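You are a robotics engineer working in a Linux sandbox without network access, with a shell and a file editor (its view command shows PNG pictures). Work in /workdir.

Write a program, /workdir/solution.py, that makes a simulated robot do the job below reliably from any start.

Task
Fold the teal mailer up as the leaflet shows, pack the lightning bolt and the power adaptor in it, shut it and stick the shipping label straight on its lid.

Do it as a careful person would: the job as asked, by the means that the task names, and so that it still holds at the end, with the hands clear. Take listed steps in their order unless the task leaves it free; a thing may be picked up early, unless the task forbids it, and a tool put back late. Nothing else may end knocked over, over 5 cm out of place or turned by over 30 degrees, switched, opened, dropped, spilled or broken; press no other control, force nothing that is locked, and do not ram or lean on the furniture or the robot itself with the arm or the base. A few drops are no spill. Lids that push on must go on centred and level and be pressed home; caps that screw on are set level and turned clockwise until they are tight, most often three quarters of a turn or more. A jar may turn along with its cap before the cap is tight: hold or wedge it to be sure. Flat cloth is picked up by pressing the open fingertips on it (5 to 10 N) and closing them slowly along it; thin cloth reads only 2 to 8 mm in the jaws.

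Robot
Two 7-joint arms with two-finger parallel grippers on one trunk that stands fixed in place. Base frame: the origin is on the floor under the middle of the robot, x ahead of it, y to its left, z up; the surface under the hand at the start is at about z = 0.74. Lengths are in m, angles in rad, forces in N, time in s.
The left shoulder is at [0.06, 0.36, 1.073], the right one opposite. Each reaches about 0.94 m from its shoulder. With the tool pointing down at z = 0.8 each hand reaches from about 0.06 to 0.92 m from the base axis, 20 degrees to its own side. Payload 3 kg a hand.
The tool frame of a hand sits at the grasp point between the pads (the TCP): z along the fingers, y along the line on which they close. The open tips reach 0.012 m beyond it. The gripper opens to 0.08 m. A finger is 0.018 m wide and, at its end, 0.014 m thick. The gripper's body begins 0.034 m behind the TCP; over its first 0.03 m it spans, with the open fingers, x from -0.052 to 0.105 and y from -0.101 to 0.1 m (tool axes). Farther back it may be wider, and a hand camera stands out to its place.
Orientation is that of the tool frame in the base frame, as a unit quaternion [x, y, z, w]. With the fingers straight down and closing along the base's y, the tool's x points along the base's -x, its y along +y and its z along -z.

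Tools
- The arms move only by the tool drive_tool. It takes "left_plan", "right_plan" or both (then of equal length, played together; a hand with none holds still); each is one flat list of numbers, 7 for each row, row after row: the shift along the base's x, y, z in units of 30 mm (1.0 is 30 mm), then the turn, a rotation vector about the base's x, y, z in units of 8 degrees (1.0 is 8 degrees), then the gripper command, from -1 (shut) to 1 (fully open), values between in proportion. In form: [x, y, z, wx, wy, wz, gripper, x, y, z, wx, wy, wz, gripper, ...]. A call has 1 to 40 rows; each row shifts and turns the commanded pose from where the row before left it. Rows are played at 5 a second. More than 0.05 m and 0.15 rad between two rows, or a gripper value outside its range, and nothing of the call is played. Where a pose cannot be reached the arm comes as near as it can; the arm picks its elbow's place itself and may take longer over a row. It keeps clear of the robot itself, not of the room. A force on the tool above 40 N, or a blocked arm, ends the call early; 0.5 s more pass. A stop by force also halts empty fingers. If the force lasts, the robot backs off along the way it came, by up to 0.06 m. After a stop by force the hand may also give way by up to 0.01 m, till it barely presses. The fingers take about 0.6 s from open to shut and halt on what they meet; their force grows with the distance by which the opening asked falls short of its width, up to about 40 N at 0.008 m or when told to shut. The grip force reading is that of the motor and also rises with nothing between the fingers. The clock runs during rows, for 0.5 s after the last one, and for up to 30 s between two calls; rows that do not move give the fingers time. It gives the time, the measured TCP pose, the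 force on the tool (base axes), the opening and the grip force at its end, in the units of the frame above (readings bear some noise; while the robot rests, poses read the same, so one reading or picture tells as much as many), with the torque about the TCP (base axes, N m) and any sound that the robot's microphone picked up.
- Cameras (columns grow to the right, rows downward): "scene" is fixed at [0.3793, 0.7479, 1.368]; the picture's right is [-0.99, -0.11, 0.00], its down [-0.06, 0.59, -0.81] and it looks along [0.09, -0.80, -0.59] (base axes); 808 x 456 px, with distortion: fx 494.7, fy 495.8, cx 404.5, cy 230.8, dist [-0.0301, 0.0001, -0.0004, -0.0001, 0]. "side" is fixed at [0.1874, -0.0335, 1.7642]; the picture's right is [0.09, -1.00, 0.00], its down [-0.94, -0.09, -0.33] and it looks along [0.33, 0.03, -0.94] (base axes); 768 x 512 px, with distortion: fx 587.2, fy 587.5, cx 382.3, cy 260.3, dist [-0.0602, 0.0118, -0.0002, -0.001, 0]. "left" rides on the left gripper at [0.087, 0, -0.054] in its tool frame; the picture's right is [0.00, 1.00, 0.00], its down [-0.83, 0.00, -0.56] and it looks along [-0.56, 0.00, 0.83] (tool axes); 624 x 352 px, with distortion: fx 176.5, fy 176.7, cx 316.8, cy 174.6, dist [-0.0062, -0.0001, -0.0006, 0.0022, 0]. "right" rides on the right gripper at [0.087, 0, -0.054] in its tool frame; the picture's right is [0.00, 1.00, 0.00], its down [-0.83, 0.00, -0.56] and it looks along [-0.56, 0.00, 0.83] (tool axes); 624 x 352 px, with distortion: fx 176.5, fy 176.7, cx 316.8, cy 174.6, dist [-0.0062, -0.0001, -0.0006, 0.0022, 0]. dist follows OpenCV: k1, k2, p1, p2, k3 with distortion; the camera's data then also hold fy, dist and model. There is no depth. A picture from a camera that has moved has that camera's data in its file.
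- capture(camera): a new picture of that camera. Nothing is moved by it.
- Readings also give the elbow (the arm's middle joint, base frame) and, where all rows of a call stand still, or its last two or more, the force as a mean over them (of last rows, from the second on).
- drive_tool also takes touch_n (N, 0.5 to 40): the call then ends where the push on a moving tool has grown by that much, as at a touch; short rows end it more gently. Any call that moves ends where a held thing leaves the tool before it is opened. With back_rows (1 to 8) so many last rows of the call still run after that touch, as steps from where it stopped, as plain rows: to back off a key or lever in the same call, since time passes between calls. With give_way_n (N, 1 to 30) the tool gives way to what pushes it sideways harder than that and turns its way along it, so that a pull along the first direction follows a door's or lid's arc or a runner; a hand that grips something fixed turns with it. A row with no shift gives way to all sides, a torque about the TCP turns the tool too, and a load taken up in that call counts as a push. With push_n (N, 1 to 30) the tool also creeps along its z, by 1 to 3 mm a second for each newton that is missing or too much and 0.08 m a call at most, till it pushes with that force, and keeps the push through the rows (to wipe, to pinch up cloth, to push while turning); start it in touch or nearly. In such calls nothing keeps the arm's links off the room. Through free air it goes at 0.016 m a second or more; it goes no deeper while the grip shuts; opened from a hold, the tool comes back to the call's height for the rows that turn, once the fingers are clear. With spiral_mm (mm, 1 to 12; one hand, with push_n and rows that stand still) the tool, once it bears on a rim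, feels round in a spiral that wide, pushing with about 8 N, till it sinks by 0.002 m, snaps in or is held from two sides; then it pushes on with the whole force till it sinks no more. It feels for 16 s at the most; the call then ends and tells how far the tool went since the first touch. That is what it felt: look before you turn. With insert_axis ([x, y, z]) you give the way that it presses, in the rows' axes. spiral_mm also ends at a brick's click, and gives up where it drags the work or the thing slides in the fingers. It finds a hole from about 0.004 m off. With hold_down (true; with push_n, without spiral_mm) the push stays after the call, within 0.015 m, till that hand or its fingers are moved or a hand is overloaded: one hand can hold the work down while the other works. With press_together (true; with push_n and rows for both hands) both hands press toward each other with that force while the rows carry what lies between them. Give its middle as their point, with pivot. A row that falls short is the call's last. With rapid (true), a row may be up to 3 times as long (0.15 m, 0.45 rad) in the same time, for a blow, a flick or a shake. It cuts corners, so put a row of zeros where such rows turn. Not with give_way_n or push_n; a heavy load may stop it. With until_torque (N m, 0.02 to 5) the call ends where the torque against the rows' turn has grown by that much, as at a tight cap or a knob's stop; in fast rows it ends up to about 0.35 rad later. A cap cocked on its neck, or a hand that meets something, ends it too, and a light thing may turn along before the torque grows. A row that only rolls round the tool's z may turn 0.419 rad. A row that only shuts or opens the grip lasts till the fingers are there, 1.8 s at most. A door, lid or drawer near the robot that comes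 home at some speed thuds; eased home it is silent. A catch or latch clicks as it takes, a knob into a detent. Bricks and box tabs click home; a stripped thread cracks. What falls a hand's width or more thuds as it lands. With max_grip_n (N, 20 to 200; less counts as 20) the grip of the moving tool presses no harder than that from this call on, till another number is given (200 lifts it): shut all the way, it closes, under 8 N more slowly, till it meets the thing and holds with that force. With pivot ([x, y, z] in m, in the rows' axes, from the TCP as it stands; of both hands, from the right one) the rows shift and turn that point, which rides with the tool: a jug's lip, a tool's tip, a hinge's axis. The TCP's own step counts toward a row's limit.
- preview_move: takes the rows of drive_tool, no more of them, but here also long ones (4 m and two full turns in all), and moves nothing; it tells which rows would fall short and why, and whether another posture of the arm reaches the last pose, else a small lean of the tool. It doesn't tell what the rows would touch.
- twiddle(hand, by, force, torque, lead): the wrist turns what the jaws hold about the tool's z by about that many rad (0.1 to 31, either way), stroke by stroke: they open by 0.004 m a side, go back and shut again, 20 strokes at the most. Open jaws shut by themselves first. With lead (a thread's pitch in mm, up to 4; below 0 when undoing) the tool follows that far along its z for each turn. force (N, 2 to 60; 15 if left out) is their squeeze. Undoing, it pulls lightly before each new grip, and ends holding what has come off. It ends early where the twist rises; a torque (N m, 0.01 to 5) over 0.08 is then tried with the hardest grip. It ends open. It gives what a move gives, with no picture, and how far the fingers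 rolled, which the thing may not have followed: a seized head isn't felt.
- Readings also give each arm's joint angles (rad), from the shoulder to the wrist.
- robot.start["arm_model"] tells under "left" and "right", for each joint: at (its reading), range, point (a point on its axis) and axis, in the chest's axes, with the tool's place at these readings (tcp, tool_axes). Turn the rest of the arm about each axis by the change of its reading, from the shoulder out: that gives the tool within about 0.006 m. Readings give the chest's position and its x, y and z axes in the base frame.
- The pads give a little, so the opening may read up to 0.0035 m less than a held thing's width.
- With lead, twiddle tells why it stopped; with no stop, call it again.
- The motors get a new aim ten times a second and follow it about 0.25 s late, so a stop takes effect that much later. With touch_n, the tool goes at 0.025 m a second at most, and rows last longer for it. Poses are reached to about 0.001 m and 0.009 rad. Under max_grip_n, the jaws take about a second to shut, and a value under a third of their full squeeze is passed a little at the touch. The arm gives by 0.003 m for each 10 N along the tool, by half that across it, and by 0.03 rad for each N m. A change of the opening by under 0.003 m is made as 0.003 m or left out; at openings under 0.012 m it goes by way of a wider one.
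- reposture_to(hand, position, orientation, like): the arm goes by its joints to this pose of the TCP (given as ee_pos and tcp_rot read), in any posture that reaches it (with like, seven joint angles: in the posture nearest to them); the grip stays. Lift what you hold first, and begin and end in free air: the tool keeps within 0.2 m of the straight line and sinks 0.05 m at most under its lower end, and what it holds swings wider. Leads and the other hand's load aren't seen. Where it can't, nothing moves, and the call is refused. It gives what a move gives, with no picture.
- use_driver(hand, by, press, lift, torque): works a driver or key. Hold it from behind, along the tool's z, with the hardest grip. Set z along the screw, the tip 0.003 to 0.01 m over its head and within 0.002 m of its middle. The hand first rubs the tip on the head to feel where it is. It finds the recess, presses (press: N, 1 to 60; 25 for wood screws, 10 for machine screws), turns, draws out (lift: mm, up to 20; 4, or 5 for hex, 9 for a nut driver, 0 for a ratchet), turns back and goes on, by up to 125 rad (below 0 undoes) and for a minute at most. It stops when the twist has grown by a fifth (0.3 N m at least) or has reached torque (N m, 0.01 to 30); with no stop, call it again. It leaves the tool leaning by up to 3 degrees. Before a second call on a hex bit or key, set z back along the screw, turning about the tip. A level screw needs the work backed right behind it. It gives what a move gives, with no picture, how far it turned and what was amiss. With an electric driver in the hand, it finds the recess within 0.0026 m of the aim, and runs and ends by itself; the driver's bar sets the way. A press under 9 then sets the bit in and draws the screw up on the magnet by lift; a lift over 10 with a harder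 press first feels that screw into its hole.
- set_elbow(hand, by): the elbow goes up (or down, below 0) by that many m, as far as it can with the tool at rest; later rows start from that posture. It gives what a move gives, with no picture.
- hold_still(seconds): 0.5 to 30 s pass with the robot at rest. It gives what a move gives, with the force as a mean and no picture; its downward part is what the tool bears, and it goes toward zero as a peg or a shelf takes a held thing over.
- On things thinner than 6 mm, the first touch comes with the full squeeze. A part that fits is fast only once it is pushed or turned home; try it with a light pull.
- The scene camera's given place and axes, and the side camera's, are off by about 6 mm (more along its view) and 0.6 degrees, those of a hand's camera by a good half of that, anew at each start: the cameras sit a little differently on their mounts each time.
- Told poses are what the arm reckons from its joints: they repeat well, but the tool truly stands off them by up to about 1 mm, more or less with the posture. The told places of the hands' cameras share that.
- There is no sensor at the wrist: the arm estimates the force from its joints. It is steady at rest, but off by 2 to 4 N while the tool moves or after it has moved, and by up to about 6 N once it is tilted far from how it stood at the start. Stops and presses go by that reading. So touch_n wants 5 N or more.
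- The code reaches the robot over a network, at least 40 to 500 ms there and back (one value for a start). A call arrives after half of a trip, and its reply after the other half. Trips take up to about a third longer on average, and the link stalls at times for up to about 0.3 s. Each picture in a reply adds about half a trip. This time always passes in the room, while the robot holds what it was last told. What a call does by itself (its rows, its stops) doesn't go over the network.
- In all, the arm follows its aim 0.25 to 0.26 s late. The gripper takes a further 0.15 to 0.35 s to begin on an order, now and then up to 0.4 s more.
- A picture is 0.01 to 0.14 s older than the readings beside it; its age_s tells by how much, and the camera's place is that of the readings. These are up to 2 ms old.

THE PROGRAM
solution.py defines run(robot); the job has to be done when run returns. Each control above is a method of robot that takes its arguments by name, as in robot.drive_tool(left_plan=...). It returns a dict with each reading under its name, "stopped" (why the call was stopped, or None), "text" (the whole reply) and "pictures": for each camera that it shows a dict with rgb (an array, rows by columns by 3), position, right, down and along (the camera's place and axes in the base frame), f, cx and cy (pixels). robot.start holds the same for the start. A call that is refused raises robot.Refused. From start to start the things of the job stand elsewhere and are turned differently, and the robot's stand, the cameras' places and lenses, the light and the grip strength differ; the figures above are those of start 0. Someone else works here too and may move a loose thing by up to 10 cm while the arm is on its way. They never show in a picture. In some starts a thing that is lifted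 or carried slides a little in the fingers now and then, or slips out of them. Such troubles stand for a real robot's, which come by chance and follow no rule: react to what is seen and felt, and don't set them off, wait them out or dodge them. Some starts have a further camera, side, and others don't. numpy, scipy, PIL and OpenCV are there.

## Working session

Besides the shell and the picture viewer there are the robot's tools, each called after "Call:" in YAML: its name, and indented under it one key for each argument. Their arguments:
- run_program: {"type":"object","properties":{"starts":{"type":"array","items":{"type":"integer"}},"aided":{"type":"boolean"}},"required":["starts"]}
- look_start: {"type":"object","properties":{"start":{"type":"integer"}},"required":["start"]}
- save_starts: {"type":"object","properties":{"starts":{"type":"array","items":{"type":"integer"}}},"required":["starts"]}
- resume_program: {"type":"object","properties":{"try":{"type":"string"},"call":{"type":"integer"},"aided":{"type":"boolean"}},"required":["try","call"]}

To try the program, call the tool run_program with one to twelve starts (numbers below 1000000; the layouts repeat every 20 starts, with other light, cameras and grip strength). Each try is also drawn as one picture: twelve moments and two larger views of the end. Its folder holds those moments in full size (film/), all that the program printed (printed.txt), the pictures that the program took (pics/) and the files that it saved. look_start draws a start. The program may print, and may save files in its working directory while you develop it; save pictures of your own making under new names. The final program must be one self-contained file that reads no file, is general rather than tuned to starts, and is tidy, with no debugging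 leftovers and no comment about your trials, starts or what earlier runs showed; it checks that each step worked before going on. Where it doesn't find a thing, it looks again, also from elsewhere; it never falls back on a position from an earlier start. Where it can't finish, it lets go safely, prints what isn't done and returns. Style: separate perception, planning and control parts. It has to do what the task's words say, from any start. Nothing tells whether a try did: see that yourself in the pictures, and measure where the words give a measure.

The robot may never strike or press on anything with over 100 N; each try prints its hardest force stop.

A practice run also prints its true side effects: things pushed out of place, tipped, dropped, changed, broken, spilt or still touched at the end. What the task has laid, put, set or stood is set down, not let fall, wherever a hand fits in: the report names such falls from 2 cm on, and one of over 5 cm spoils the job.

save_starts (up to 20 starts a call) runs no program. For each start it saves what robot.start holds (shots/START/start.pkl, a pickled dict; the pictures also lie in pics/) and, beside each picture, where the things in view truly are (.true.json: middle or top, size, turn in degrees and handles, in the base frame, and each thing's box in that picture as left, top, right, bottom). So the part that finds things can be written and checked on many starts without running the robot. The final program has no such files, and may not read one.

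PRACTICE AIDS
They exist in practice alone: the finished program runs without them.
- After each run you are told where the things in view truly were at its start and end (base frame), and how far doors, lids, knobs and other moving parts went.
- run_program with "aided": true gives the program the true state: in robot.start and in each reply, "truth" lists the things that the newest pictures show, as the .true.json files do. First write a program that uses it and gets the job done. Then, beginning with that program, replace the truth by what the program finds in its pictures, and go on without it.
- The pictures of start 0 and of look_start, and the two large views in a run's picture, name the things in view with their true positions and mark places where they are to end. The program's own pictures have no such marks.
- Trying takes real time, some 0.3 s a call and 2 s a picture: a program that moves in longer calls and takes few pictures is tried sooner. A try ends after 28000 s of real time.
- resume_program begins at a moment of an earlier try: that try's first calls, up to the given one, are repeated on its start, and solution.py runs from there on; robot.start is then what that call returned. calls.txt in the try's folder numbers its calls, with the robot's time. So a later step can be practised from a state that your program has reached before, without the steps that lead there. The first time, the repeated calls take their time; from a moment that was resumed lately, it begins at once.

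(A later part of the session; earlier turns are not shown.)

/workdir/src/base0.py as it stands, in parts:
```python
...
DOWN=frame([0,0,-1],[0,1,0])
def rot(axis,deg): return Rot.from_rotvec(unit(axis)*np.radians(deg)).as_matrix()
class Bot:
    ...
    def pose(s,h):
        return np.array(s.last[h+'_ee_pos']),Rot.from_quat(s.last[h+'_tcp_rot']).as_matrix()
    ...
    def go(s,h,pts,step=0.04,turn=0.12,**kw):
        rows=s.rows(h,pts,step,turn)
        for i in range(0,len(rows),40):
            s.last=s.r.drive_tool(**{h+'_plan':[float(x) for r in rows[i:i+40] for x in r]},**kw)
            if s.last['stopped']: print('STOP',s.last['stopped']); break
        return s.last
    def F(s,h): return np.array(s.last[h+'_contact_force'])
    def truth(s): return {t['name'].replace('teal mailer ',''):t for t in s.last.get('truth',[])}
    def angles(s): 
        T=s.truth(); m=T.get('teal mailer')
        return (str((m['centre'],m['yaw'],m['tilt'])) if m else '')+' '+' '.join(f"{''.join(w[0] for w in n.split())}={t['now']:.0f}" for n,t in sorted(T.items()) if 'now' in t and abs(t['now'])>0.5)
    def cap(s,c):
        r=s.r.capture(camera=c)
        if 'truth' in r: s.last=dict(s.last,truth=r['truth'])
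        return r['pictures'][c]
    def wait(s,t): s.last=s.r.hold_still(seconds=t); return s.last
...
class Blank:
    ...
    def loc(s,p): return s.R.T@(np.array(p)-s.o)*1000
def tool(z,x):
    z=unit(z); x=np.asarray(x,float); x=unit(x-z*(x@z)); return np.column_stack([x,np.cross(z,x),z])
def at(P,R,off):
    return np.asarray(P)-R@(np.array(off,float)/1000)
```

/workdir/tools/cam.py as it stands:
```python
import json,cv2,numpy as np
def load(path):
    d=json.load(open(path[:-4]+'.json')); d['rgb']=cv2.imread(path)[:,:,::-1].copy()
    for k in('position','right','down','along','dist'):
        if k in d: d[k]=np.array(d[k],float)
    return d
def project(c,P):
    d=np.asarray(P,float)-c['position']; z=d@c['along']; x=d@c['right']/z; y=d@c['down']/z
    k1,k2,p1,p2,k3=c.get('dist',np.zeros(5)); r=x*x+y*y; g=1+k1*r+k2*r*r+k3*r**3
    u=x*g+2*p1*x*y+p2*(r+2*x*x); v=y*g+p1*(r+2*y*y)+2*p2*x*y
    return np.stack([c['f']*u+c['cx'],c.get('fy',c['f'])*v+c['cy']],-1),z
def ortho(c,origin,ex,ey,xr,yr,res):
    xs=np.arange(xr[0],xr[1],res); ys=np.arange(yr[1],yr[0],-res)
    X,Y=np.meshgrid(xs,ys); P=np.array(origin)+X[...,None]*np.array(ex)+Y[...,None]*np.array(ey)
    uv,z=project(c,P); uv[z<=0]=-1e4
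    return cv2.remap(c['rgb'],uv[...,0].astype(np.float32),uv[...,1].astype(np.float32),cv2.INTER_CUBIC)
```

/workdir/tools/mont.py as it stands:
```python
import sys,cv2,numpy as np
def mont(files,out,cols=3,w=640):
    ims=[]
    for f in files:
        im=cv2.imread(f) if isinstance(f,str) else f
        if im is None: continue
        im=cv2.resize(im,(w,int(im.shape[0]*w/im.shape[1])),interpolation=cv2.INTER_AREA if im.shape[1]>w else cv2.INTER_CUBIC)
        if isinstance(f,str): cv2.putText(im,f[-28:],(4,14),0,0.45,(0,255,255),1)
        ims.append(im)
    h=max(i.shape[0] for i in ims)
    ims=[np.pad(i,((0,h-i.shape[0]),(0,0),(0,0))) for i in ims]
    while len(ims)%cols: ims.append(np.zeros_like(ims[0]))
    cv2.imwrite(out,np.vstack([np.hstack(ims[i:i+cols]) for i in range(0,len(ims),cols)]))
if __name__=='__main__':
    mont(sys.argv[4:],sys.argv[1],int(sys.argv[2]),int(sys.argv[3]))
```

```bash
cd /workdir; cat > tools/pics.py <<'E'
import sys,glob,cv2,os
sys.path.insert(0,os.path.dirname(__file__))
from mont import mont
# usage: pics.py [run|-] cols width [filter words / ranges]
run=sys.argv[1]
d=sorted(glob.glob('runs/*'))[-1] if run=='-' else glob.glob(f'runs/{int(run):03d}_*')[0]
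fs=[f for f in sorted(glob.glob(d+'/pics/*.png')) if not os.path.basename(f).startswith('000')]
for a in sys.argv[4:]:
    if a.isalpha(): fs=[f for f in fs if a in os.path.basename(f)]
    elif ':' in a:
        lo,hi=map(int,a.split(':')); fs=[f for f in fs if lo<=int(os.path.basename(f).split('_')[0])<=hi]
    elif a[0]=='-': fs=fs[int(a):]
    else: fs=[f for f in fs if int(os.path.basename(f).split('_')[0]) in map(int,a.split(','))]
ims=[]
for f in fs:
    im=cv2.imread(f)
    if 'left' in f or 'right' in f: im=im[::-1,::-1].copy()
    cv2.putText(im,os.path.basename(f)[:-4],(4,16),0,0.6,(0,0,255),2); ims.append(im)
print(d,len(ims)); mont(ims,'view/m.png',int(sys.argv[2]),int(sys.argv[3]))
E
python3 tools/pics.py - 3 624
```

```text
runs/004_start16 5
```

View /workdir/view/m.png

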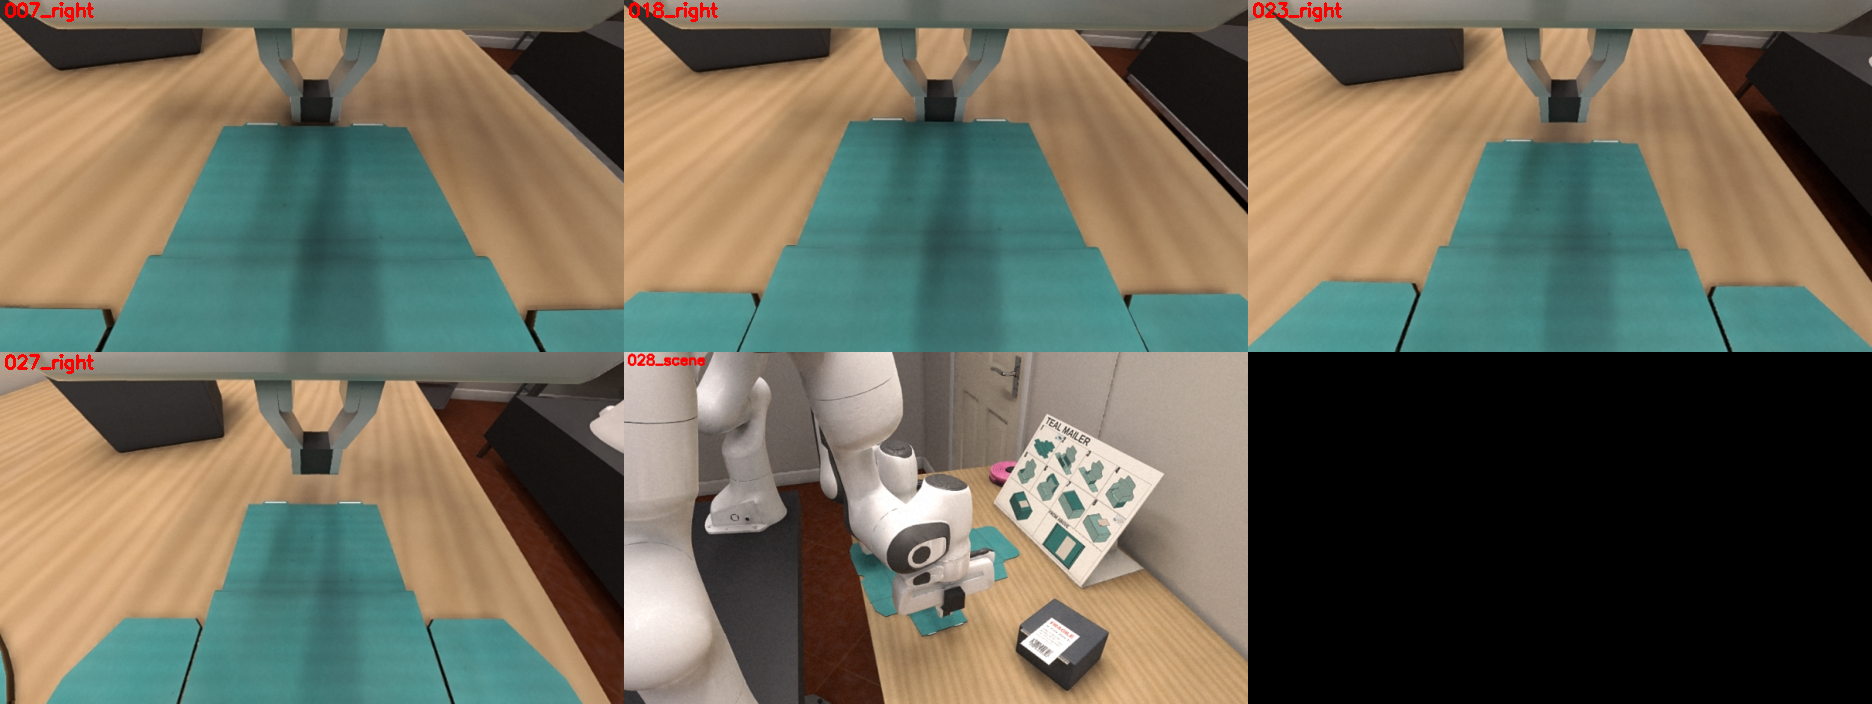

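```bash
cd /workdir; cat > src/e4.py <<'E'
def run(robot):
    b=Bot(robot); b.cap('side'); B=Blank(b.truth()); print(B.o,np.degrees(B.yaw))
    RL=tool([0,0,-1],B.d(-1,0,0))
    R=tool([0,0,-1],B.d(0,-1,0))
    h='right'
    b.go(h,[(B.p(150,-125,200),R,0)])
    b.go('left',[(B.p(-100,110,200),RL,0)])
    RL=rot(B.d(1,0,0),-15)@tool([0,0,-1],B.d(0,1,0))
    b.go('left',[(B.p(30,100,150),RL,0),(B.p(30,100,20),RL,0)])
    b.go('left',[(B.p(30,100,20),RL,0)]*3,push_n=22,hold_down=True); print(b.pose('left')[0],b.F('left'))
    c=(-8.7,0,12.2)
    def pt(y,z): return (at(B.p(30,y,z),R,c),R,0)
    def rep(n): 
        p,Q=b.pose(h); print(n,B.loc(p+Q@np.array(c)/1000).round(1),b.F(h),B.loc(b.pose('left')[0]).round(1),b.F('left'),b.angles())
    b.go(h,[pt(-124,150),pt(-124,3)])
    b.go(h,[pt(-124,-2)],step=0.001,touch_n=5)
    z0=B.loc(b.pose(h)[0])[2]-12.2; print('z0',z0)
    b.go(h,[pt(-121,z0+0.5)],step=0.002)
    b.cap('right'); rep('down')
    def arc(a0,a1):
        p,Q=b.pose(h); q=B.loc(p+Q@np.array(c)/1000)
        v=np.array([q[1]+56.3,q[2]-1.5]); L=np.linalg.norm(v); a=np.arctan2(v[1],-v[0])
        pts=[pt(-56.3-L*np.cos(a+t),1.5+L*np.sin(a+t)) for t in np.radians(np.linspace(0,a1-a0,6))]
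        m=np.radians((a0+a1)/2)
        b.go(h,pts,push_n=7,insert_axis=[float(x) for x in B.d(0,np.cos(m),-np.sin(m))]); rep(a1)
    arc(0,0)
    for a in range(0,90,15): arc(a,a+15)
    b.cap('right')
    p,_=b.pose(h); b.go(h,[(p+[0,0,0.03],R,0)]); rep('rel')
    for i in range(3): b.wait(3); rep('wait')
    b.cap('right'); b.cap('scene')
E
cat src/base0.py src/e4.py > solution.py
```

```text
(no output)
```

Call:
run_program:
  starts: [16]
  aided: true

```text
start 16: the program ran to its end; ended at 51 s after 23 calls; force stops 0; side effects: order box back is still touched; picture: runs/005_start16/film.png
truly, at the start (base frame, m): teal mailer middle [0.423, 0.002, 0.741], turned -82.0 degrees; lightning bolt middle [0.537, 0.267, 0.748], turned -145.0 degrees; teal mailer inside top [0.427, 0.002, 0.743], turned -82.0 degrees; power adaptor middle [0.549, 0.404, 0.751], turned 160.0 degrees; shipping label middle [0.602, -0.355, 0.815], turned -65.0 degrees; label feeder middle [0.637, -0.339, 0.777], turned -65.0 degrees; teal mailer left lid wing middle [0.582, 0.13, 0.741], turned to 0.0 degrees (shut 90.0, open 0.0); teal mailer right back ear middle [0.525, -0.1, 0.741], turned to 0.0 degrees (shut 90.0, open 0.0); teal mailer right inner wall middle [0.45, -0.191, 0.741], turned to 0.0 degrees (shut 90.0, open 0.0); teal mailer right wall top middle [0.445, -0.157, 0.741], turned to 0.0 degrees (shut 90.0, open 0.0); teal mailer left back ear middle [0.493, 0.127, 0.741], turned to 0.0 degrees (shut 90.0, open 0.0); teal mailer right lid wing middle [0.611, -0.079, 0.741], turned to 0.0 degrees (shut 90.0, open 0.0); teal mailer right outer wall middle [0.44, -0.122, 0.741], turned to -0.0 degrees (shut 90.0, open 0.0); teal mailer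 left inner wall middle [0.397, 0.194, 0.741], turned to 0.0 degrees (shut 90.0, open 0.0); pink neon reel middle [0.875, 0.38, 0.758], turned 12.0 degrees; teal mailer left wall top middle [0.401, 0.16, 0.741], turned to 0.0 degrees (shut 90.0, open 0.0)
truly, at the end (base frame, m): teal mailer middle [0.427, 0.002, 0.742], turned -83.0 degrees; lightning bolt middle [0.537, 0.267, 0.748], turned -145.0 degrees; teal mailer inside top [0.431, 0.003, 0.743], turned -83.0 degrees; power adaptor middle [0.549, 0.404, 0.751], turned 160.0 degrees; shipping label middle [0.602, -0.355, 0.815], turned -65.0 degrees; teal mailer back wall middle [0.514, 0.014, 0.741], turned to -0.0 degrees (shut 90.0, open 0.0); teal mailer front wall middle [0.342, -0.009, 0.753], turned to 21.6 degrees (shut 90.0, open 0.0); teal mailer lid middle [0.6, 0.025, 0.742], turned to 0.2 degrees (shut 90.0, open 0.0); teal mailer right back ear middle [0.528, -0.101, 0.742], turned to 0.2 degrees (shut 90.0, open 0.0); teal mailer right lid wing middle [0.614, -0.08, 0.742], turned to 0.3 degrees (shut 90.0, open 0.0); teal mailer right front ear middle [0.358, -0.123, 0.753], turned to 0.0 degrees (shut 90.0, open 0.0); teal mailer right outer wall middle [0.443, -0.122, 0.742], turned to 0.5 degrees (shut 90.0, open 0.0); teal mailer left back ear middle [0.498, 0.127, 0.742], turned to 0.1 degrees (shut 90.0, open 0.0); teal mailer left lid wing middle [0.587, 0.129, 0.742], turned to 0.2 degrees (shut 90.0, open 0.0); teal mailer tuck flap middle [0.682, 0.035, 0.742], turned to -0.0 degrees (shut 90.0, open 0.0); teal mailer right wall top middle [0.448, -0.156, 0.742], turned to -0.0 degrees (shut 90.0, open 0.0)
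truly, parts that move: teal mailer left lid wing turns from 90 (shut) to 0 (open) degrees: 0 at the start, 0 to 0.2 on the way, 0.2 at the end; teal mailer right back ear turns from 90 (shut) to 0 (open) degrees: 0 at the start, 0 to 0.2 on the way, 0.2 at the end; teal mailer right inner wall turns from 90 (shut) to 0 (open) degrees: 0 at the start, 0 to 0 on the way, 0 at the end; teal mailer right wall top turns from 90 (shut) to 0 (open) degrees: 0 at the start, 0 to 0 on the way, -0 at the end; teal mailer left back ear turns from 90 (shut) to 0 (open) degrees: 0 at the start, 0 to 0.1 on the way, 0.1 at the end; teal mailer right lid wing turns from 90 (shut) to 0 (open) degrees: 0 at the start, 0 to 0.3 on the way, 0.3 at the end; teal mailer right outer wall turns from 90 (shut) to 0 (open) degrees: -0 at the start, -0 to 0.9 on the way, 0.5 at the end; teal mailer left inner wall turns from 90 (shut) to 0 (open) degrees: 0 at the start, 0 to 0 on the way, 0 at the end
[0.4232 0.0016 0.74  ] -82.12659316027103
[ 0.5249 -0.0144  0.7568] [-2.5  2.5 22.1]
STOP stopped in row 5 (right hand): the force on the tool changed by as much as was asked; the commanded pose now lies on the row's line, as far along as the tool got
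z0 0.19999999999997087
down [  30.4 -120.8    0.8] [-0.7 -0.6  1.6] [29.9 98.6 16.8] [-2.8  2.6 22.7] ([0.423, 0.002, 0.742], -82.0, 0) 
0 [  30.5 -119.     0.7] [-6.4 -0.9  1. ] [30.1 99.  16.8] [-2.6  2.3 23.9] ([0.424, 0.002, 0.742], -82.0, 0) 
15 [  29.6 -117.8   15.9] [-8.7 -0.8 -0.5] [30.2 99.5 17. ] [-1.5  2.  22.5] ([0.424, 0.002, 0.746], -82.0, 4) bw=4 fw=1
30 [  30.1 -114.8   32.3] [-11.3  -1.3   0.5] [ 30.3 100.1  16.9] [ 0.3  1.7 21.7] ([0.426, 0.002, 0.75], -82.0, 9) bw=9 fw=4
45 [  30.2 -109.3   47.5] [-19.3  -2.5   2.2] [ 30.4 101.4  17. ] [ 2.6  2.4 22.9] ([0.427, 0.002, 0.753], -82.0, 11) bw=11 fw=11
60 [ 29.5 -94.6  64.5] [-9.7 -1.3  3.3] [ 30.6 102.1  16.9] [ 4.2  1.7 21.3] ([0.428, 0.002, 0.75], -83.0, 9) bw=9 fw=38 row=1
75 [ 30.  -73.4  69.5] [0.3 0.5 0.8] [ 30.6 102.1  16.9] [ 3.7  1.7 21.6] ([0.427, 0.002, 0.742], -83.0, 0) fw=22
90 [ 29.8 -55.1  65.3] [-1.3  0.8  0.5] [ 30.6 102.1  16.9] [ 3.5  2.  21.8] ([0.427, 0.002, 0.742], -83.0, 0) fw=22
rel [ 30.1 -55.6  74.7] [-1.5  1.8 -0.7] [ 30.6 102.   16.9] [ 3.   1.7 22.7] ([0.427, 0.002, 0.742], -83.0, 0) fw=22
wait [ 30.  -55.6  74.6] [-1.3  1.7 -0.4] [ 30.6 102.   16.9] [ 3.4  1.6 21.8] ([0.427, 0.002, 0.742], -83.0, 0) fw=22
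wait [ 30.  -55.6  74.6] [-1.3  1.6 -0.4] [ 30.6 102.   16.9] [ 3.2  1.6 21.8] ([0.427, 0.002, 0.742], -83.0, 0) fw=22
wait [ 30.  -55.6  74.6] [-1.5  1.9 -0.5] [ 30.7 101.9  16.9] [ 3.1  1.6 21.8] ([0.427, 0.002, 0.742], -83.0, 0) fw=22
```

```bash
cd /workdir; cat >> src/base0.py <<'E'
def blank_from(T):
    B=Blank.__new__(Blank); m=T['teal mailer']; B.yaw=np.radians(m['yaw']); B.R=rot([0,0,1],m['yaw']); B.o=np.r_[m['centre'][:2],0.74]; return B
E
cat > src/e5.py <<'E'
def run(robot):
    b=Bot(robot); b.grip={'left':-1,'right':-1}; h='right'
    p,R=b.pose(h); b.go(h,[(p+[0,-0.1,0.1],R,0)])
    p,RL=b.pose('left'); b.go('left',[(p+[0,0,0.03],RL,0)])
    b.cap('side'); b.cap('right'); B=blank_from(b.truth()); print(B.o,np.degrees(B.yaw))
    RL=rot(B.d(1,0,0),-35)@tool([0,0,-1],B.d(0,1,0))
    b.go('left',[(B.p(0,45,60),RL,0),(B.p(0,45,19),RL,0)])
    b.go('left',[(B.p(0,45,19),RL,0)]*3,push_n=15,hold_down=True,insert_axis=[0,0,-1]); print(b.pose('left')[0],b.F('left'))
    R=tool([0,0,-1],B.d(0,-1,0))
    c=(-8.7,0,12.2)
    def pt(y,z): return (at(B.p(30,y,z),R,c),R,0)
    def rep(n): 
        p,Q=b.pose(h); print(n,B.loc(p+Q@np.array(c)/1000).round(1),b.F(h),b.F('left'),b.angles())
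    b.go(h,[pt(-130,100),pt(-130,10)]); b.cap('right')
    def arc(L,a): return pt(-56.3-L*np.cos(np.radians(a)),1.5+L*np.sin(np.radians(a)))
    b.go(h,[pt(-116,10),pt(-111,18),pt(-103,26),pt(-92,33)],step=0.004); rep('a')
    for a in (60,90,110,130,150,170):
        if a<=90: b.go(h,[arc(50,a-20),arc(50,a-2)],step=0.01); rep(a); b.wait(1); rep(a); b.go(h,[pt(-120,25)],step=0.01)
        else:
            b.go(h,[arc(50,x) for x in range(40,a-1,10)]+[arc(50,a-2)],step=0.01); rep(a); b.wait(1); rep(a)
            b.go(h,[arc(50,x) for x in range(a-10,30,-10)],step=0.01)
        rep('   rel'); b.wait(2); rep('   rel')
    b.wait(10); rep('late')
E
cat src/base0.py src/e5.py > solution.py
```

```text
(no output)
```

Call:
resume_program:
  try: "005_start16"
  call: 21
  aided: true

```text
start 16: the program ran to its end; ended at 135 s after 34 calls; force stops 0; side effects: order box is still touched; order box front is still touched; picture: runs/006_start16/film.png
truly, at the start (base frame, m): teal mailer middle [0.423, 0.002, 0.741], turned -82.0 degrees; lightning bolt middle [0.537, 0.267, 0.748], turned -145.0 degrees; teal mailer inside top [0.427, 0.002, 0.743], turned -82.0 degrees; power adaptor middle [0.549, 0.404, 0.751], turned 160.0 degrees; shipping label middle [0.602, -0.355, 0.815], turned -65.0 degrees; label feeder middle [0.637, -0.339, 0.777], turned -65.0 degrees; teal mailer left lid wing middle [0.582, 0.13, 0.741], turned to 0.0 degrees (shut 90.0, open 0.0); teal mailer right back ear middle [0.525, -0.1, 0.741], turned to 0.0 degrees (shut 90.0, open 0.0); teal mailer right inner wall middle [0.45, -0.191, 0.741], turned to 0.0 degrees (shut 90.0, open 0.0); teal mailer right wall top middle [0.445, -0.157, 0.741], turned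 to 0.0 degrees (shut 90.0, open 0.0); teal mailer left back ear middle [0.493, 0.127, 0.741], turned to 0.0 degrees (shut 90.0, open 0.0); teal mailer right lid wing middle [0.611, -0.079, 0.741], turned to 0.0 degrees (shut 90.0, open 0.0); teal mailer right outer wall middle [0.44, -0.122, 0.741], turned to -0.0 degrees (shut 90.0, open 0.0); teal mailer left inner wall middle [0.397, 0.194, 0.741], turned to 0.0 degrees (shut 90.0, open 0.0); pink neon reel middle [0.875, 0.38, 0.758], turned 12.0 degrees; teal mailer left wall top middle [0.401, 0.16, 0.741], turned to 0.0 degrees (shut 90.0, open 0.0)
truly, at the end (base frame, m): teal mailer middle [0.43, 0.003, 0.741], turned -82.0 degrees; lightning bolt middle [0.537, 0.267, 0.748], turned -145.0 degrees; teal mailer inside top [0.434, 0.003, 0.743], turned -82.0 degrees; power adaptor middle [0.549, 0.404, 0.751], turned 160.0 degrees; shipping label middle [0.602, -0.355, 0.815], turned -65.0 degrees; teal mailer front wall middle [0.394, -0.002, 0.765], turned to 129.8 degrees (shut 90.0, open 0.0); teal mailer back wall middle [0.517, 0.015, 0.741], turned to 0.0 degrees (shut 90.0, open 0.0); teal mailer right front ear middle [0.409, -0.116, 0.765], turned to 0.0 degrees (shut 90.0, open 0.0); teal mailer right outer wall middle [0.447, -0.121, 0.742], turned to 0.0 degrees (shut 90.0, open 0.0); teal mailer right back ear middle [0.531, -0.099, 0.742], turned to 0.2 degrees (shut 90.0, open 0.0); teal mailer left back ear middle [0.5, 0.128, 0.742], turned to 0.1 degrees (shut 90.0, open 0.0); teal mailer lid middle [0.603, 0.027, 0.742], turned to -0.0 degrees (shut 90.0, open 0.0); teal mailer left outer wall middle [0.413, 0.127, 0.742], turned to 0.1 degrees (shut 90.0, open 0.0); teal mailer left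 front ear middle [0.377, 0.111, 0.765], turned to -0.0 degrees (shut 90.0, open 0.0); teal mailer right wall top middle [0.452, -0.156, 0.742], turned to -0.0 degrees (shut 90.0, open 0.0); teal mailer left wall top middle [0.408, 0.161, 0.742], turned to -0.0 degrees (shut 90.0, open 0.0)
truly, parts that move: teal mailer left lid wing turns from 90 (shut) to 0 (open) degrees: 0 at the start, 0 to 0.2 on the way, 0.2 at the end; teal mailer right back ear turns from 90 (shut) to 0 (open) degrees: 0 at the start, 0 to 0.2 on the way, 0.2 at the end; teal mailer right inner wall turns from 90 (shut) to 0 (open) degrees: 0 at the start, 0 to 0 on the way, 0 at the end; teal mailer right wall top turns from 90 (shut) to 0 (open) degrees: 0 at the start, 0 to 0 on the way, -0 at the end; teal mailer left back ear turns from 90 (shut) to 0 (open) degrees: 0 at the start, 0 to 0.1 on the way, 0.1 at the end; teal mailer right lid wing turns from 90 (shut) to 0 (open) degrees: 0 at the start, 0 to 0.3 on the way, 0.3 at the end; teal mailer right outer wall turns from 90 (shut) to 0 (open) degrees: -0 at the start, -0 to 0.9 on the way, 0 at the end; teal mailer left inner wall turns from 90 (shut) to 0 (open) degrees: 0 at the start, 0 to 0 on the way, 0 at the end
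], -82.0, 0) fw=51
60 [ 30.3 -81.6  42.4] [-5.9 -0.2  2.6] [ 0.9 -0.6 15.5] ([0.429, 0.003, 0.741], -82.0, 0) fw=64
60 [ 30.3 -81.5  42.5] [-5.3  0.2  2.6] [ 1.  -0.6 15.4] ([0.429, 0.003, 0.741], -82.0, 0) fw=65
   rel [  30.  -118.8   25.4] [0.3 1.8 1.7] [ 0.9 -0.9 15.4] ([0.429, 0.003, 0.741], -82.0, 0) fw=33
   rel [  29.9 -118.7   25.4] [0.1 1.7 1.7] [ 0.8 -0.7 15.7] ([0.429, 0.003, 0.741], -82.0, 0) fw=33
90 [ 29.7 -59.3  51.1] [-5.9 -0.3 -0.8] [ 2.   0.3 16.2] ([0.43, 0.003, 0.741], -82.0, 0) fw=85
90 [ 29.7 -59.3  51.1] [-5.6  0.2 -1.7] [ 2.4  0.1 15.6] ([0.43, 0.003, 0.742], -82.0, 0) fw=85
   rel [  30.5 -119.3   25. ] [-1.9  0.2  0. ] [ 2.3  0.  15.5] ([0.43, 0.003, 0.741], -82.0, 0) fw=45
   rel [  30.7 -119.2   25. ] [-1.9  0.5  0. ] [ 2.1  0.2 15.7] ([0.43, 0.003, 0.741], -82.0, 0) fw=45
110 [ 29.5 -40.8  50.1] [-4.7  1.2  2.8] [ 2.4 -0.1 15.2] ([0.43, 0.003, 0.741], -82.0, 0) fw=105
110 [ 29.5 -40.8  49.9] [-4.9  1.3  2.7] [ 2.2 -0.1 15.6] ([0.43, 0.003, 0.741], -82.0, 0) fw=105
   rel [ 30.7 -94.6  33.1] [-0.4  1.1  2.5] [ 1.6  0.3 13.4] ([0.43, 0.003, 0.741], -82.0, 0) fw=57
   rel [ 30.9 -94.4  32.9] [-0.1  0.3  2.5] [ 1.4  1.5 14.2] ([0.43, 0.003, 0.741], -82.0, 0) fw=57
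130 [ 29.4 -25.9  41.8] [-3.3  0.2  4.3] [ 1.4  1.3 14. ] ([0.43, 0.003, 0.741], -82.0, 0) fw=125
130 [ 29.4 -25.8  41.7] [-3.1  0.9  3.7] [ 1.5  1.2 13.9] ([0.43, 0.003, 0.741], -82.0, 0) fw=125
   rel [ 30.7 -94.5  33.3] [-0.6  0.5  0.4] [ 1.5  1.3 14.1] ([0.43, 0.003, 0.741], -82.0, 0) fw=69
   rel [ 30.6 -94.2  33.4] [-0.7  0.5  0.4] [ 1.4  1.3 14.1] ([0.43, 0.003, 0.741], -82.0, 0) fw=69
150 [ 29.  -23.2  38.2] [-5.6 -1.7  2.9] [ 0.4 -0.3 16.7] ([0.43, 0.003, 0.741], -82.0, 0) fw=130
150 [ 28.9 -23.3  38.2] [-5.9 -1.4  2.8] [ 0.8 -0.4 16.3] ([0.43, 0.003, 0.741], -82.0, 0) fw=130
   rel [ 28.9 -22.7  37.5] [-4.5  1.1  2.4] [ 0.9 -0.5 15.9] ([0.43, 0.003, 0.741], -82.0, 0) fw=131
   rel [ 29.1 -22.8  37.5] [-4.1  0.4  2.4] [ 0.8 -0.4 16.3] ([0.43, 0.003, 0.741], -82.0, 0) fw=131
170 [ 30.  -23.1  38.5] [-2.3  2.   4.2] [ 1.4 -1.  13.8] ([0.43, 0.003, 0.741], -82.0, 0) fw=130
170 [ 30.  -23.3  38.6] [-2.7  2.1  4. ] [ 1.5 -1.1 13.7] ([0.43, 0.003, 0.741], -82.0, 0) fw=130
   rel [ 30.  -23.3  38.6] [-2.6  2.1  4.1] [ 1.5 -1.  13.7] ([0.43, 0.003, 0.741], -82.0, 0) fw=130
   rel [ 30.1 -23.3  38.6] [-2.7  1.9  3.9] [ 1.5 -1.1 13.8] ([0.43, 0.003, 0.741], -82.0, 0) fw=130
late [ 30.1 -23.3  38.6] [-2.6  2.   4. ] [ 1.4 -1.  13.7] ([0.43, 0.003, 0.741], -82.0, 0) fw=130
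```

```bash
cd /workdir; grep -a STOP runs/006_start16/printed.txt | cut -c1-300; python3 -c "
import cv2,sys
sys.path.insert(0,'tools')
from mont import mont
ims=[cv2.imread('shots/9/pics/000_scene.png')[0:260,40:340],cv2.imread('shots/13/pics/000_scene.png')[0:260,120:420],cv2.imread('shots/0/pics/000_scene.png')[0:260,270:570],cv2.imread('shots/14/pics/000_scene.png')[130:390,70:370],cv2.imread('runs/006_start16/film/11_135s.png')[100:360,200:500] if cv2.imread('runs/006_start16/film/11_135s.png') is not None else None,cv2.imread('runs/002_start10/pics/040_scene.png')[196:456,150:450]]
mont([i for i in ims if i is not None],'view/m.png',3,640)
"; ls runs/006_start16/film
```

```text
00_0s.png
01_13s.png
02_24s.png
03_31s.png
04_45s.png
05_57s.png
06_70s.png
07_83s.png
08_96s.png
09_104s.png
10_118s.png
11_135s.png
```

View /workdir/view/m.png

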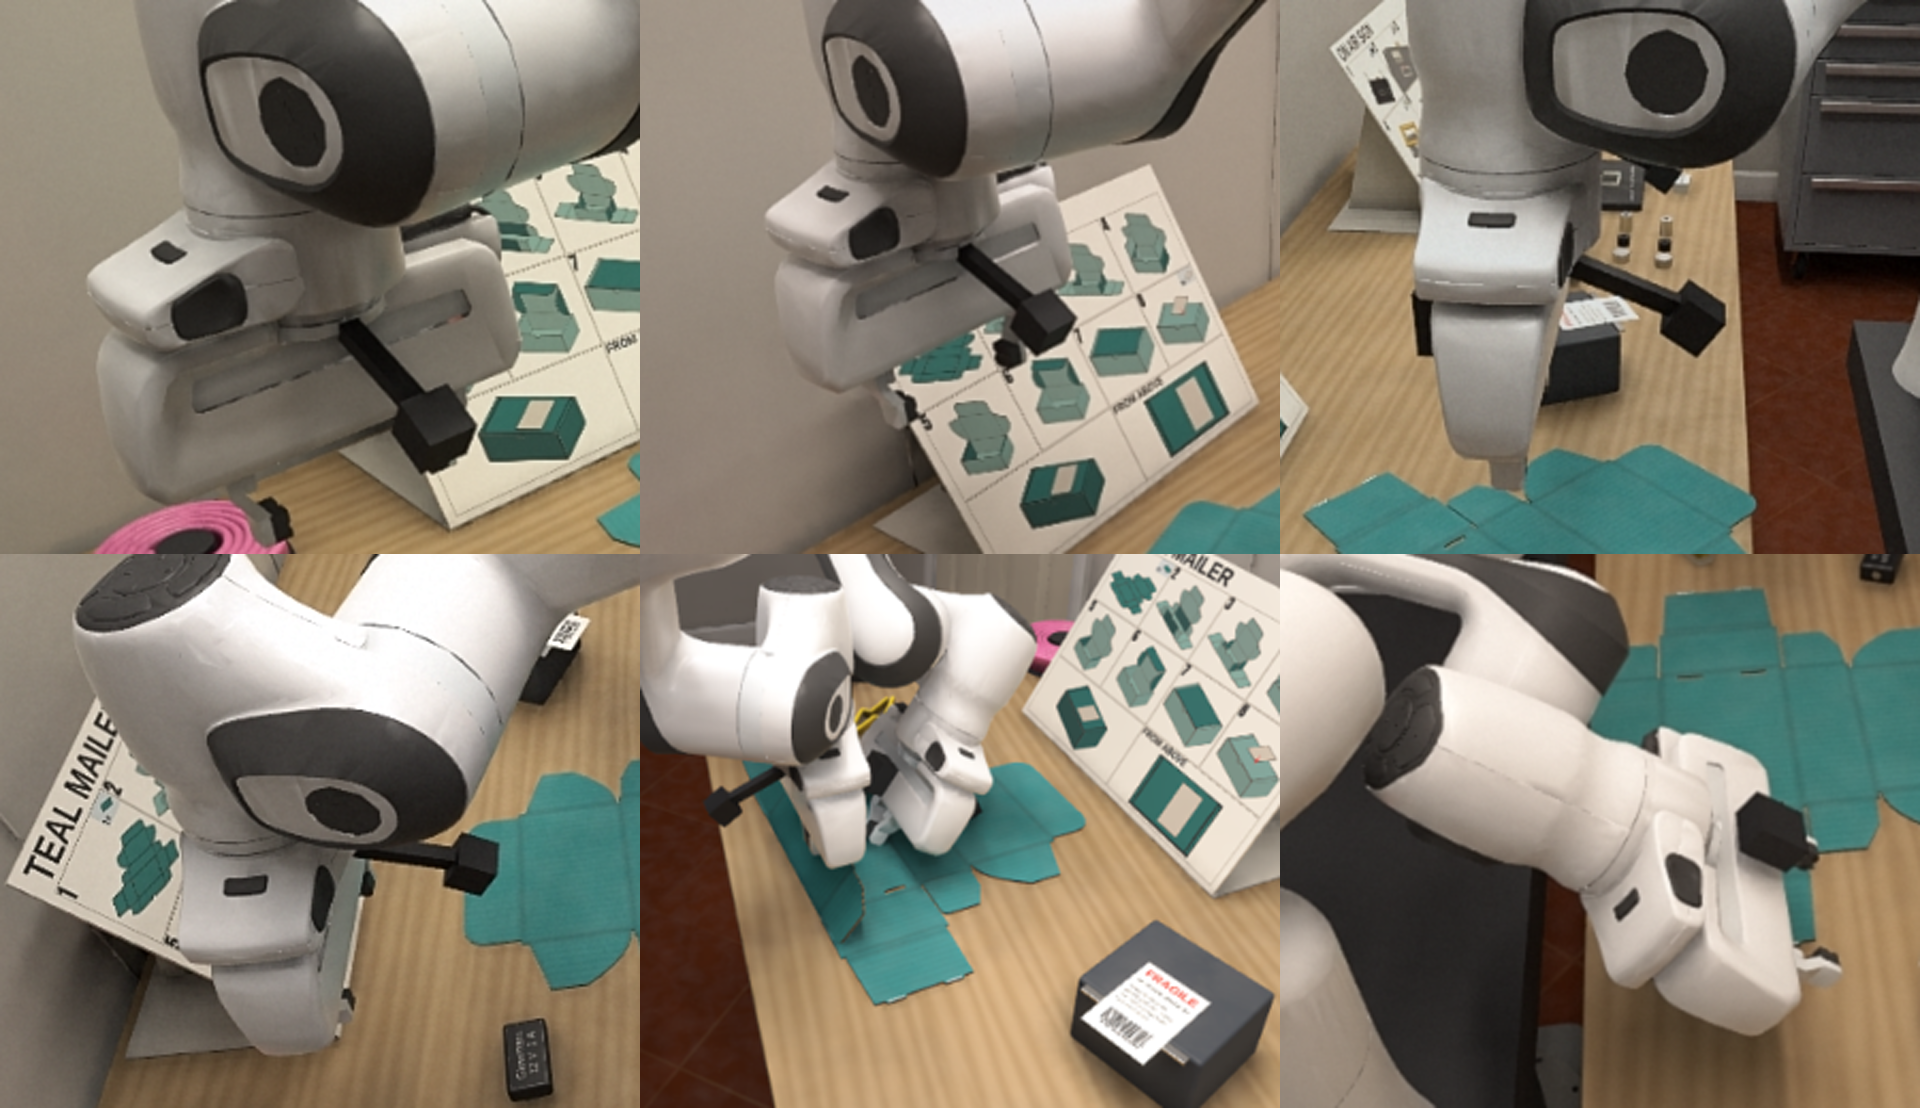

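```bash
cd /workdir; python3 -c "
import sys; sys.path.insert(0,'tools')
from cam import *
from mont import mont
res=0.0028
ims=[]
for s in range(20):
    out=None
    for cam in ('side','scene'):
        c=load(f'shots/{s}/pics/000_{cam}.png')
        im=ortho(c,[0,0,0.74],[0,-1,0],[1,0,0],(-0.65,0.65),(0.1,1.1),res)[:,:,::-1].copy()
        if out is None: out=im
        else:
            # prefer less grey pixel
            sat=lambda i: cv2.GaussianBlur(cv2.cvtColor(i,cv2.COLOR_BGR2HSV)[...,1]*(i.max(2)>60).astype(np.float32),(0,0),3)
            m=sat(im)>sat(out)+35; out[m]=im[m]
    for x in np.arange(0.2,1.1,0.1):
        v=int((1.1-x)/res); cv2.line(out,(0,v),(out.shape[1],v),(255,255,255),1) if 0 else None
        cv2.putText(out,'%.1f-'%x,(0,v+4),0,0.4,(0,255,255),1)
        for y in np.arange(-0.6,0.61,0.1): cv2.circle(out,(int((0.65-y)/res),v),1,(0,0,255) if abs(y)<0.01 else (255,255,255),-1)
    cv2.putText(out,str(s),(420,20),0,0.7,(0,0,255),2)
    ims.append(out)
mont(ims,'view/m.png',4,ims[0].shape[1])
"
```

```text
(no output)
```

View /workdir/view/m.png

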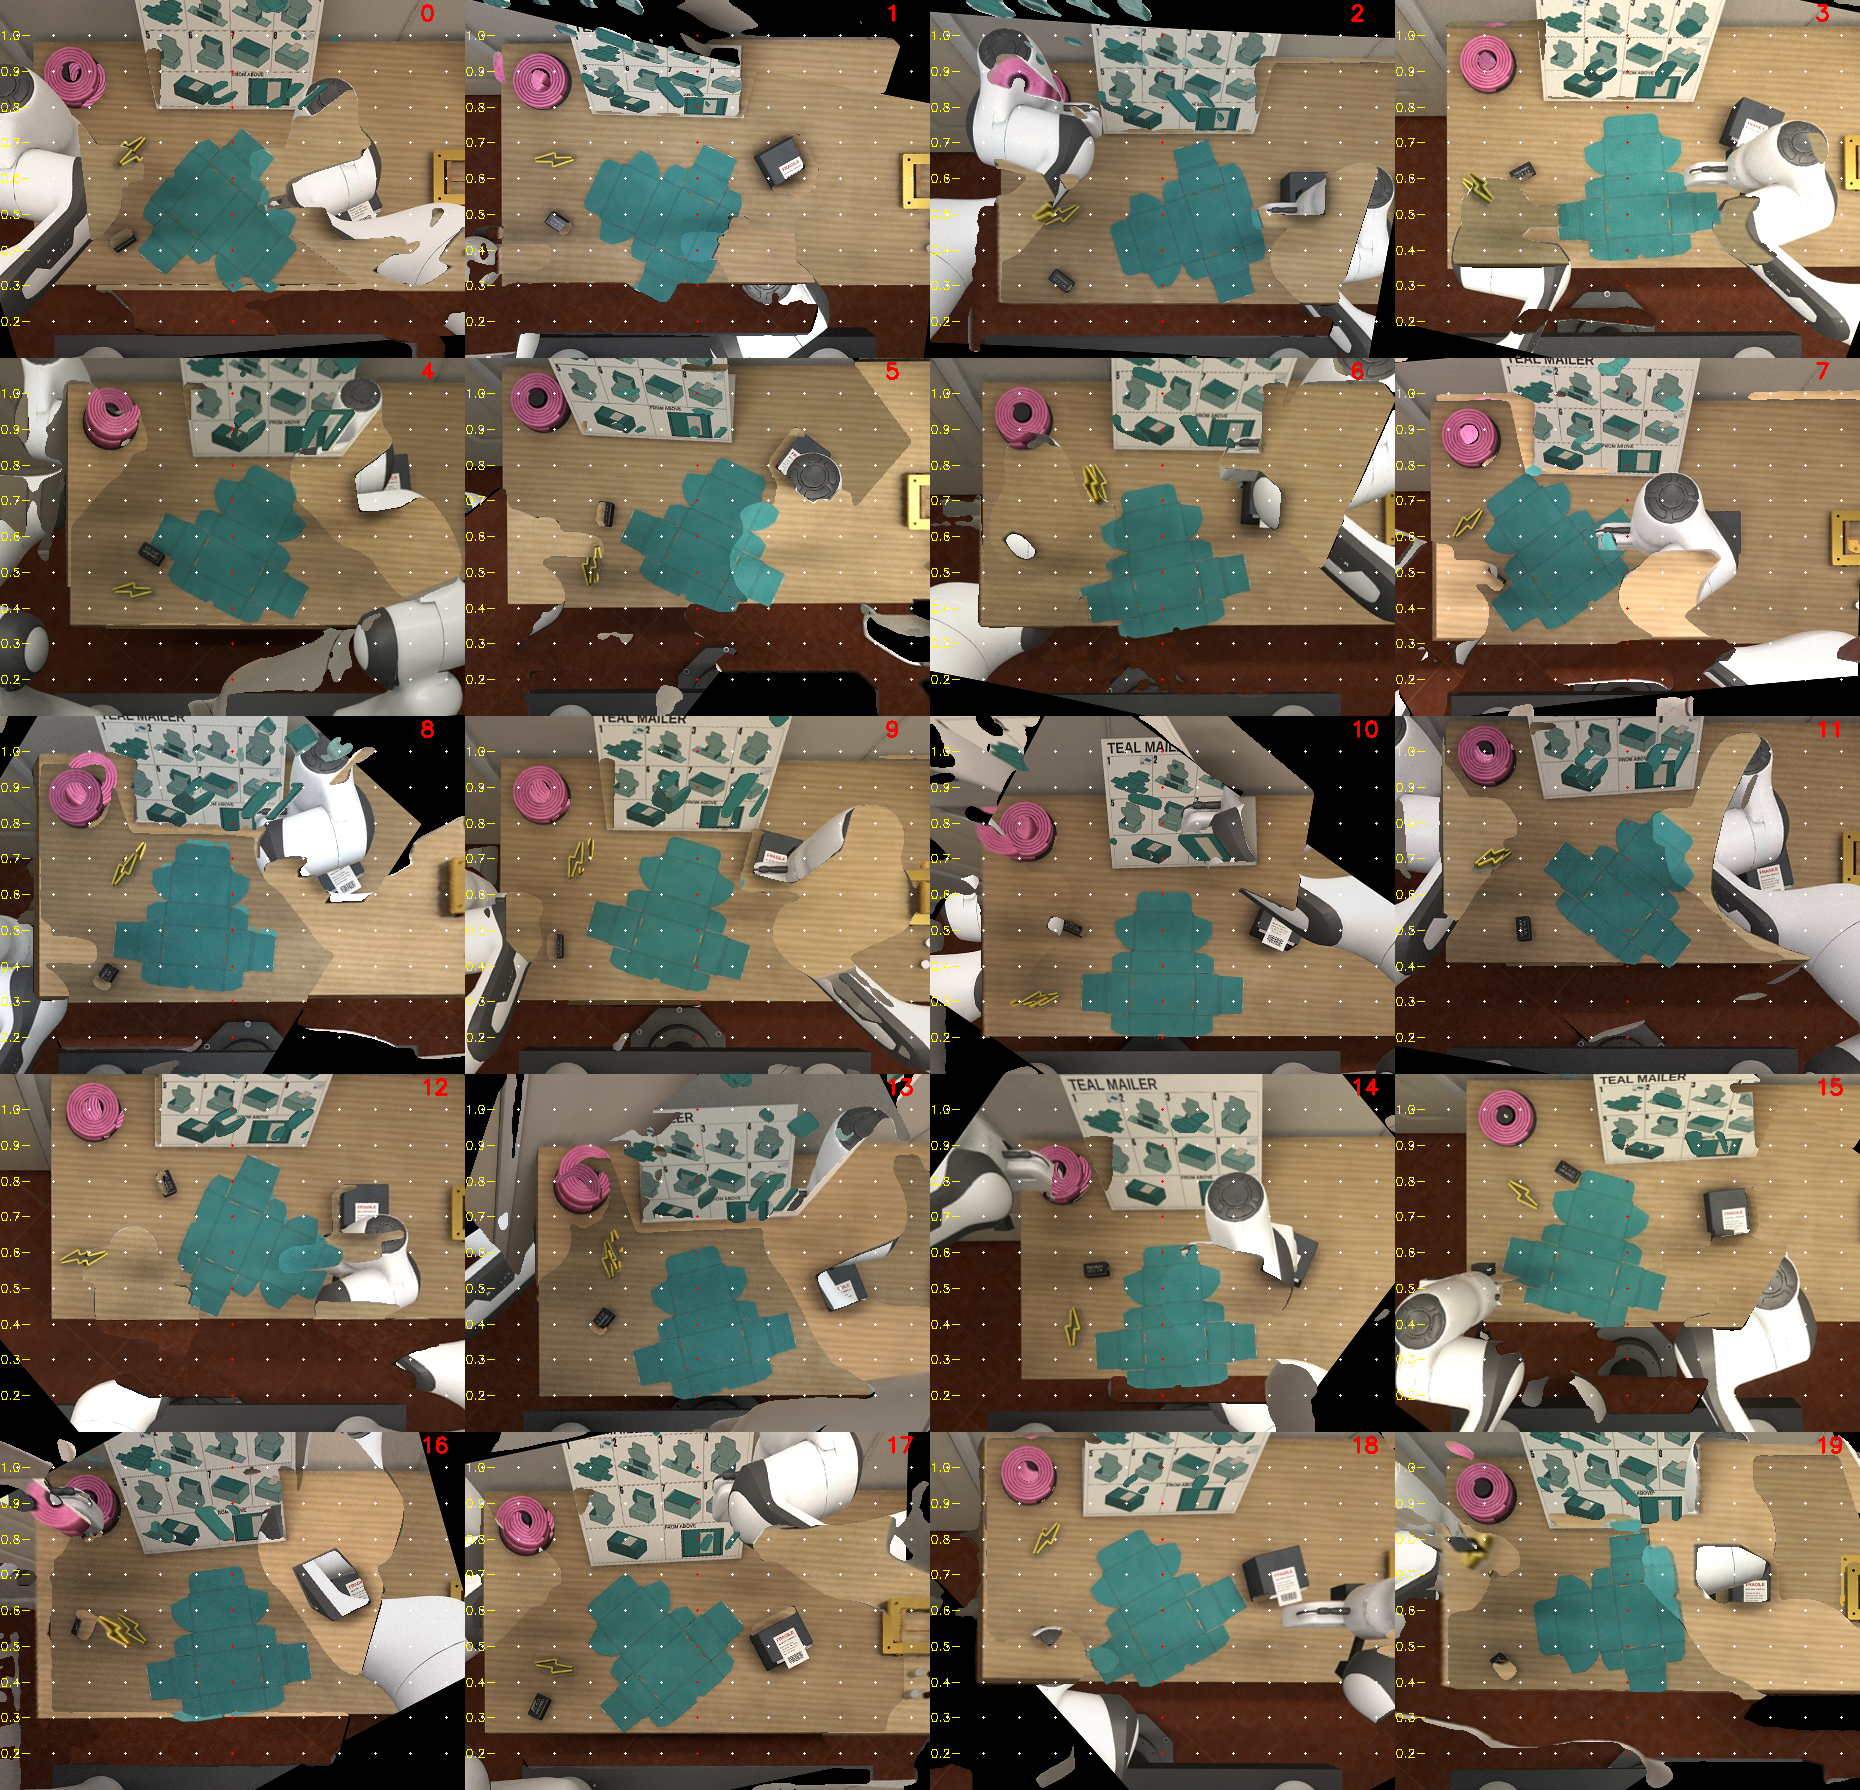

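```bash
cd /workdir; cat > src/e6.py <<'E'
def run(robot):
    b=Bot(robot); b.cap('side'); B=Blank(b.truth()); print(B.o,np.degrees(B.yaw))
    h='right'
    def rep(n): print(n,B.loc(b.pose(h)[0]).round(1),b.F(h),b.F('left'),b.angles())
    RL=tool([0,0,-1],B.d(0,-1,0))
    b.go(h,[([0.45,-0.35,1.0],DOWN,0)])
    b.go('left',[(B.p(0,40,150),RL,0.08),(B.p(0,40,18),RL,0.08)])
    b.go('left',[(B.p(0,40,18),RL,0.08)]*3,push_n=10); print(b.pose('left')[0],b.F('left'))
    p,Q=b.pose('left')
    b.go('left',[(np.r_[0.385+0.04,0.0,p[2]],DOWN,0.08)],step=0.01,turn=0.04,push_n=10); b.cap('side'); rep('dragged')
    p,Q=b.pose('left'); b.go('left',[(p+[0,0,0.05],Q,0.08)])
    b.cap('left'); B=Blank(b.truth()); print(B.o,np.degrees(B.yaw))
    RL=rot(B.d(0,1,0),-20)@tool([0,0,-1],B.d(-1,0,0))
    b.go('left',[(B.p(-80,0,60),RL,0.08),(B.p(-80,0,20),RL,0.08)])
    b.go('left',[(B.p(-80,0,20),RL,0.08)]*3,push_n=20,hold_down=True,insert_axis=[0,0,-1]); print(b.pose('left')[0],b.F('left'))
    R=tool([0,0,-1],B.d(0,-1,0))
    b.go(h,[(B.p(75,-112,150),R,0),(B.p(75,-112,20),R,0)]); b.cap('right')
    for z in (15,5,-5,-15,-25):
        b.go(h,[(B.p(75,-112,z),R,0)],step=0.004); b.wait(0.5); rep(z)
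    b.go(h,[(B.p(75,-112,30),R,0)],step=0.01); rep('rel')
    b.go(h,[(B.p(175,-112,200),R,0)])
    p,Q=b.pose('left'); b.go('left',[(p+[0,0.1,0.1],Q,0.08)])
    # hand portraits
    P=np.array([0.5,-0.10,0.9])
    b.go(h,[(P,DOWN,0.08)])
    Rc=rot([1,0,0],-55)@tool([0,0,-1],[0,1,0]); Rc=tool([0,-0.83,-0.56],[0,0,-1]); 
    Rc=tool([0,-0.83,-0.56],[0,0,1])
    Rc=tool([0,-0.83,-0.56],[0,1,0])
    b.go('left',[([0.5,0.12,1.0],Rc,0.08)])
    b.cap('left'); print(b.pose('left'),b.pose(h))
    for a in (90,180):
        b.go(h,[(P,rot([0,0,1],a-45)@DOWN,0.08),(P,rot([0,0,1],a)@DOWN,0.08)]); b.cap('left'); print(b.pose(h))
    b.go(h,[(P,rot([0,0,1],90)@DOWN,0.08),(P,DOWN,0.08),(P,rot([0,0,1],-90)@DOWN,0.08)]); b.cap('left'); print(b.pose(h))
    b.go(h,[(P,DOWN,0.08)])
    b.go('left',[([0.5,0.25,0.9],DOWN,0.08)])
    def probe(name):
        r=robot.preview_move(left_plan=[0,-0.01/0.03,0,0,0,0,1]*40); print(name,b.pose('left')[0],r['text'])
    probe('end-end')
    b.go(h,[(P,rot([0,0,1],90)@DOWN,0.08)]); probe('end-back')
    b.go('left',[([0.5,0.25,0.9],rot([0,0,1],-90)@DOWN,0.08)]); probe('back-back')
    b.go('left',[([0.5,0.25,0.9],rot([1,0,0],-35)@rot([0,0,1],-90)@DOWN,0.08)]); probe('back35-back')
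    print(b.last['text'])
E
cat src/base0.py src/e6.py > solution.py
```

```text
(no output)
```

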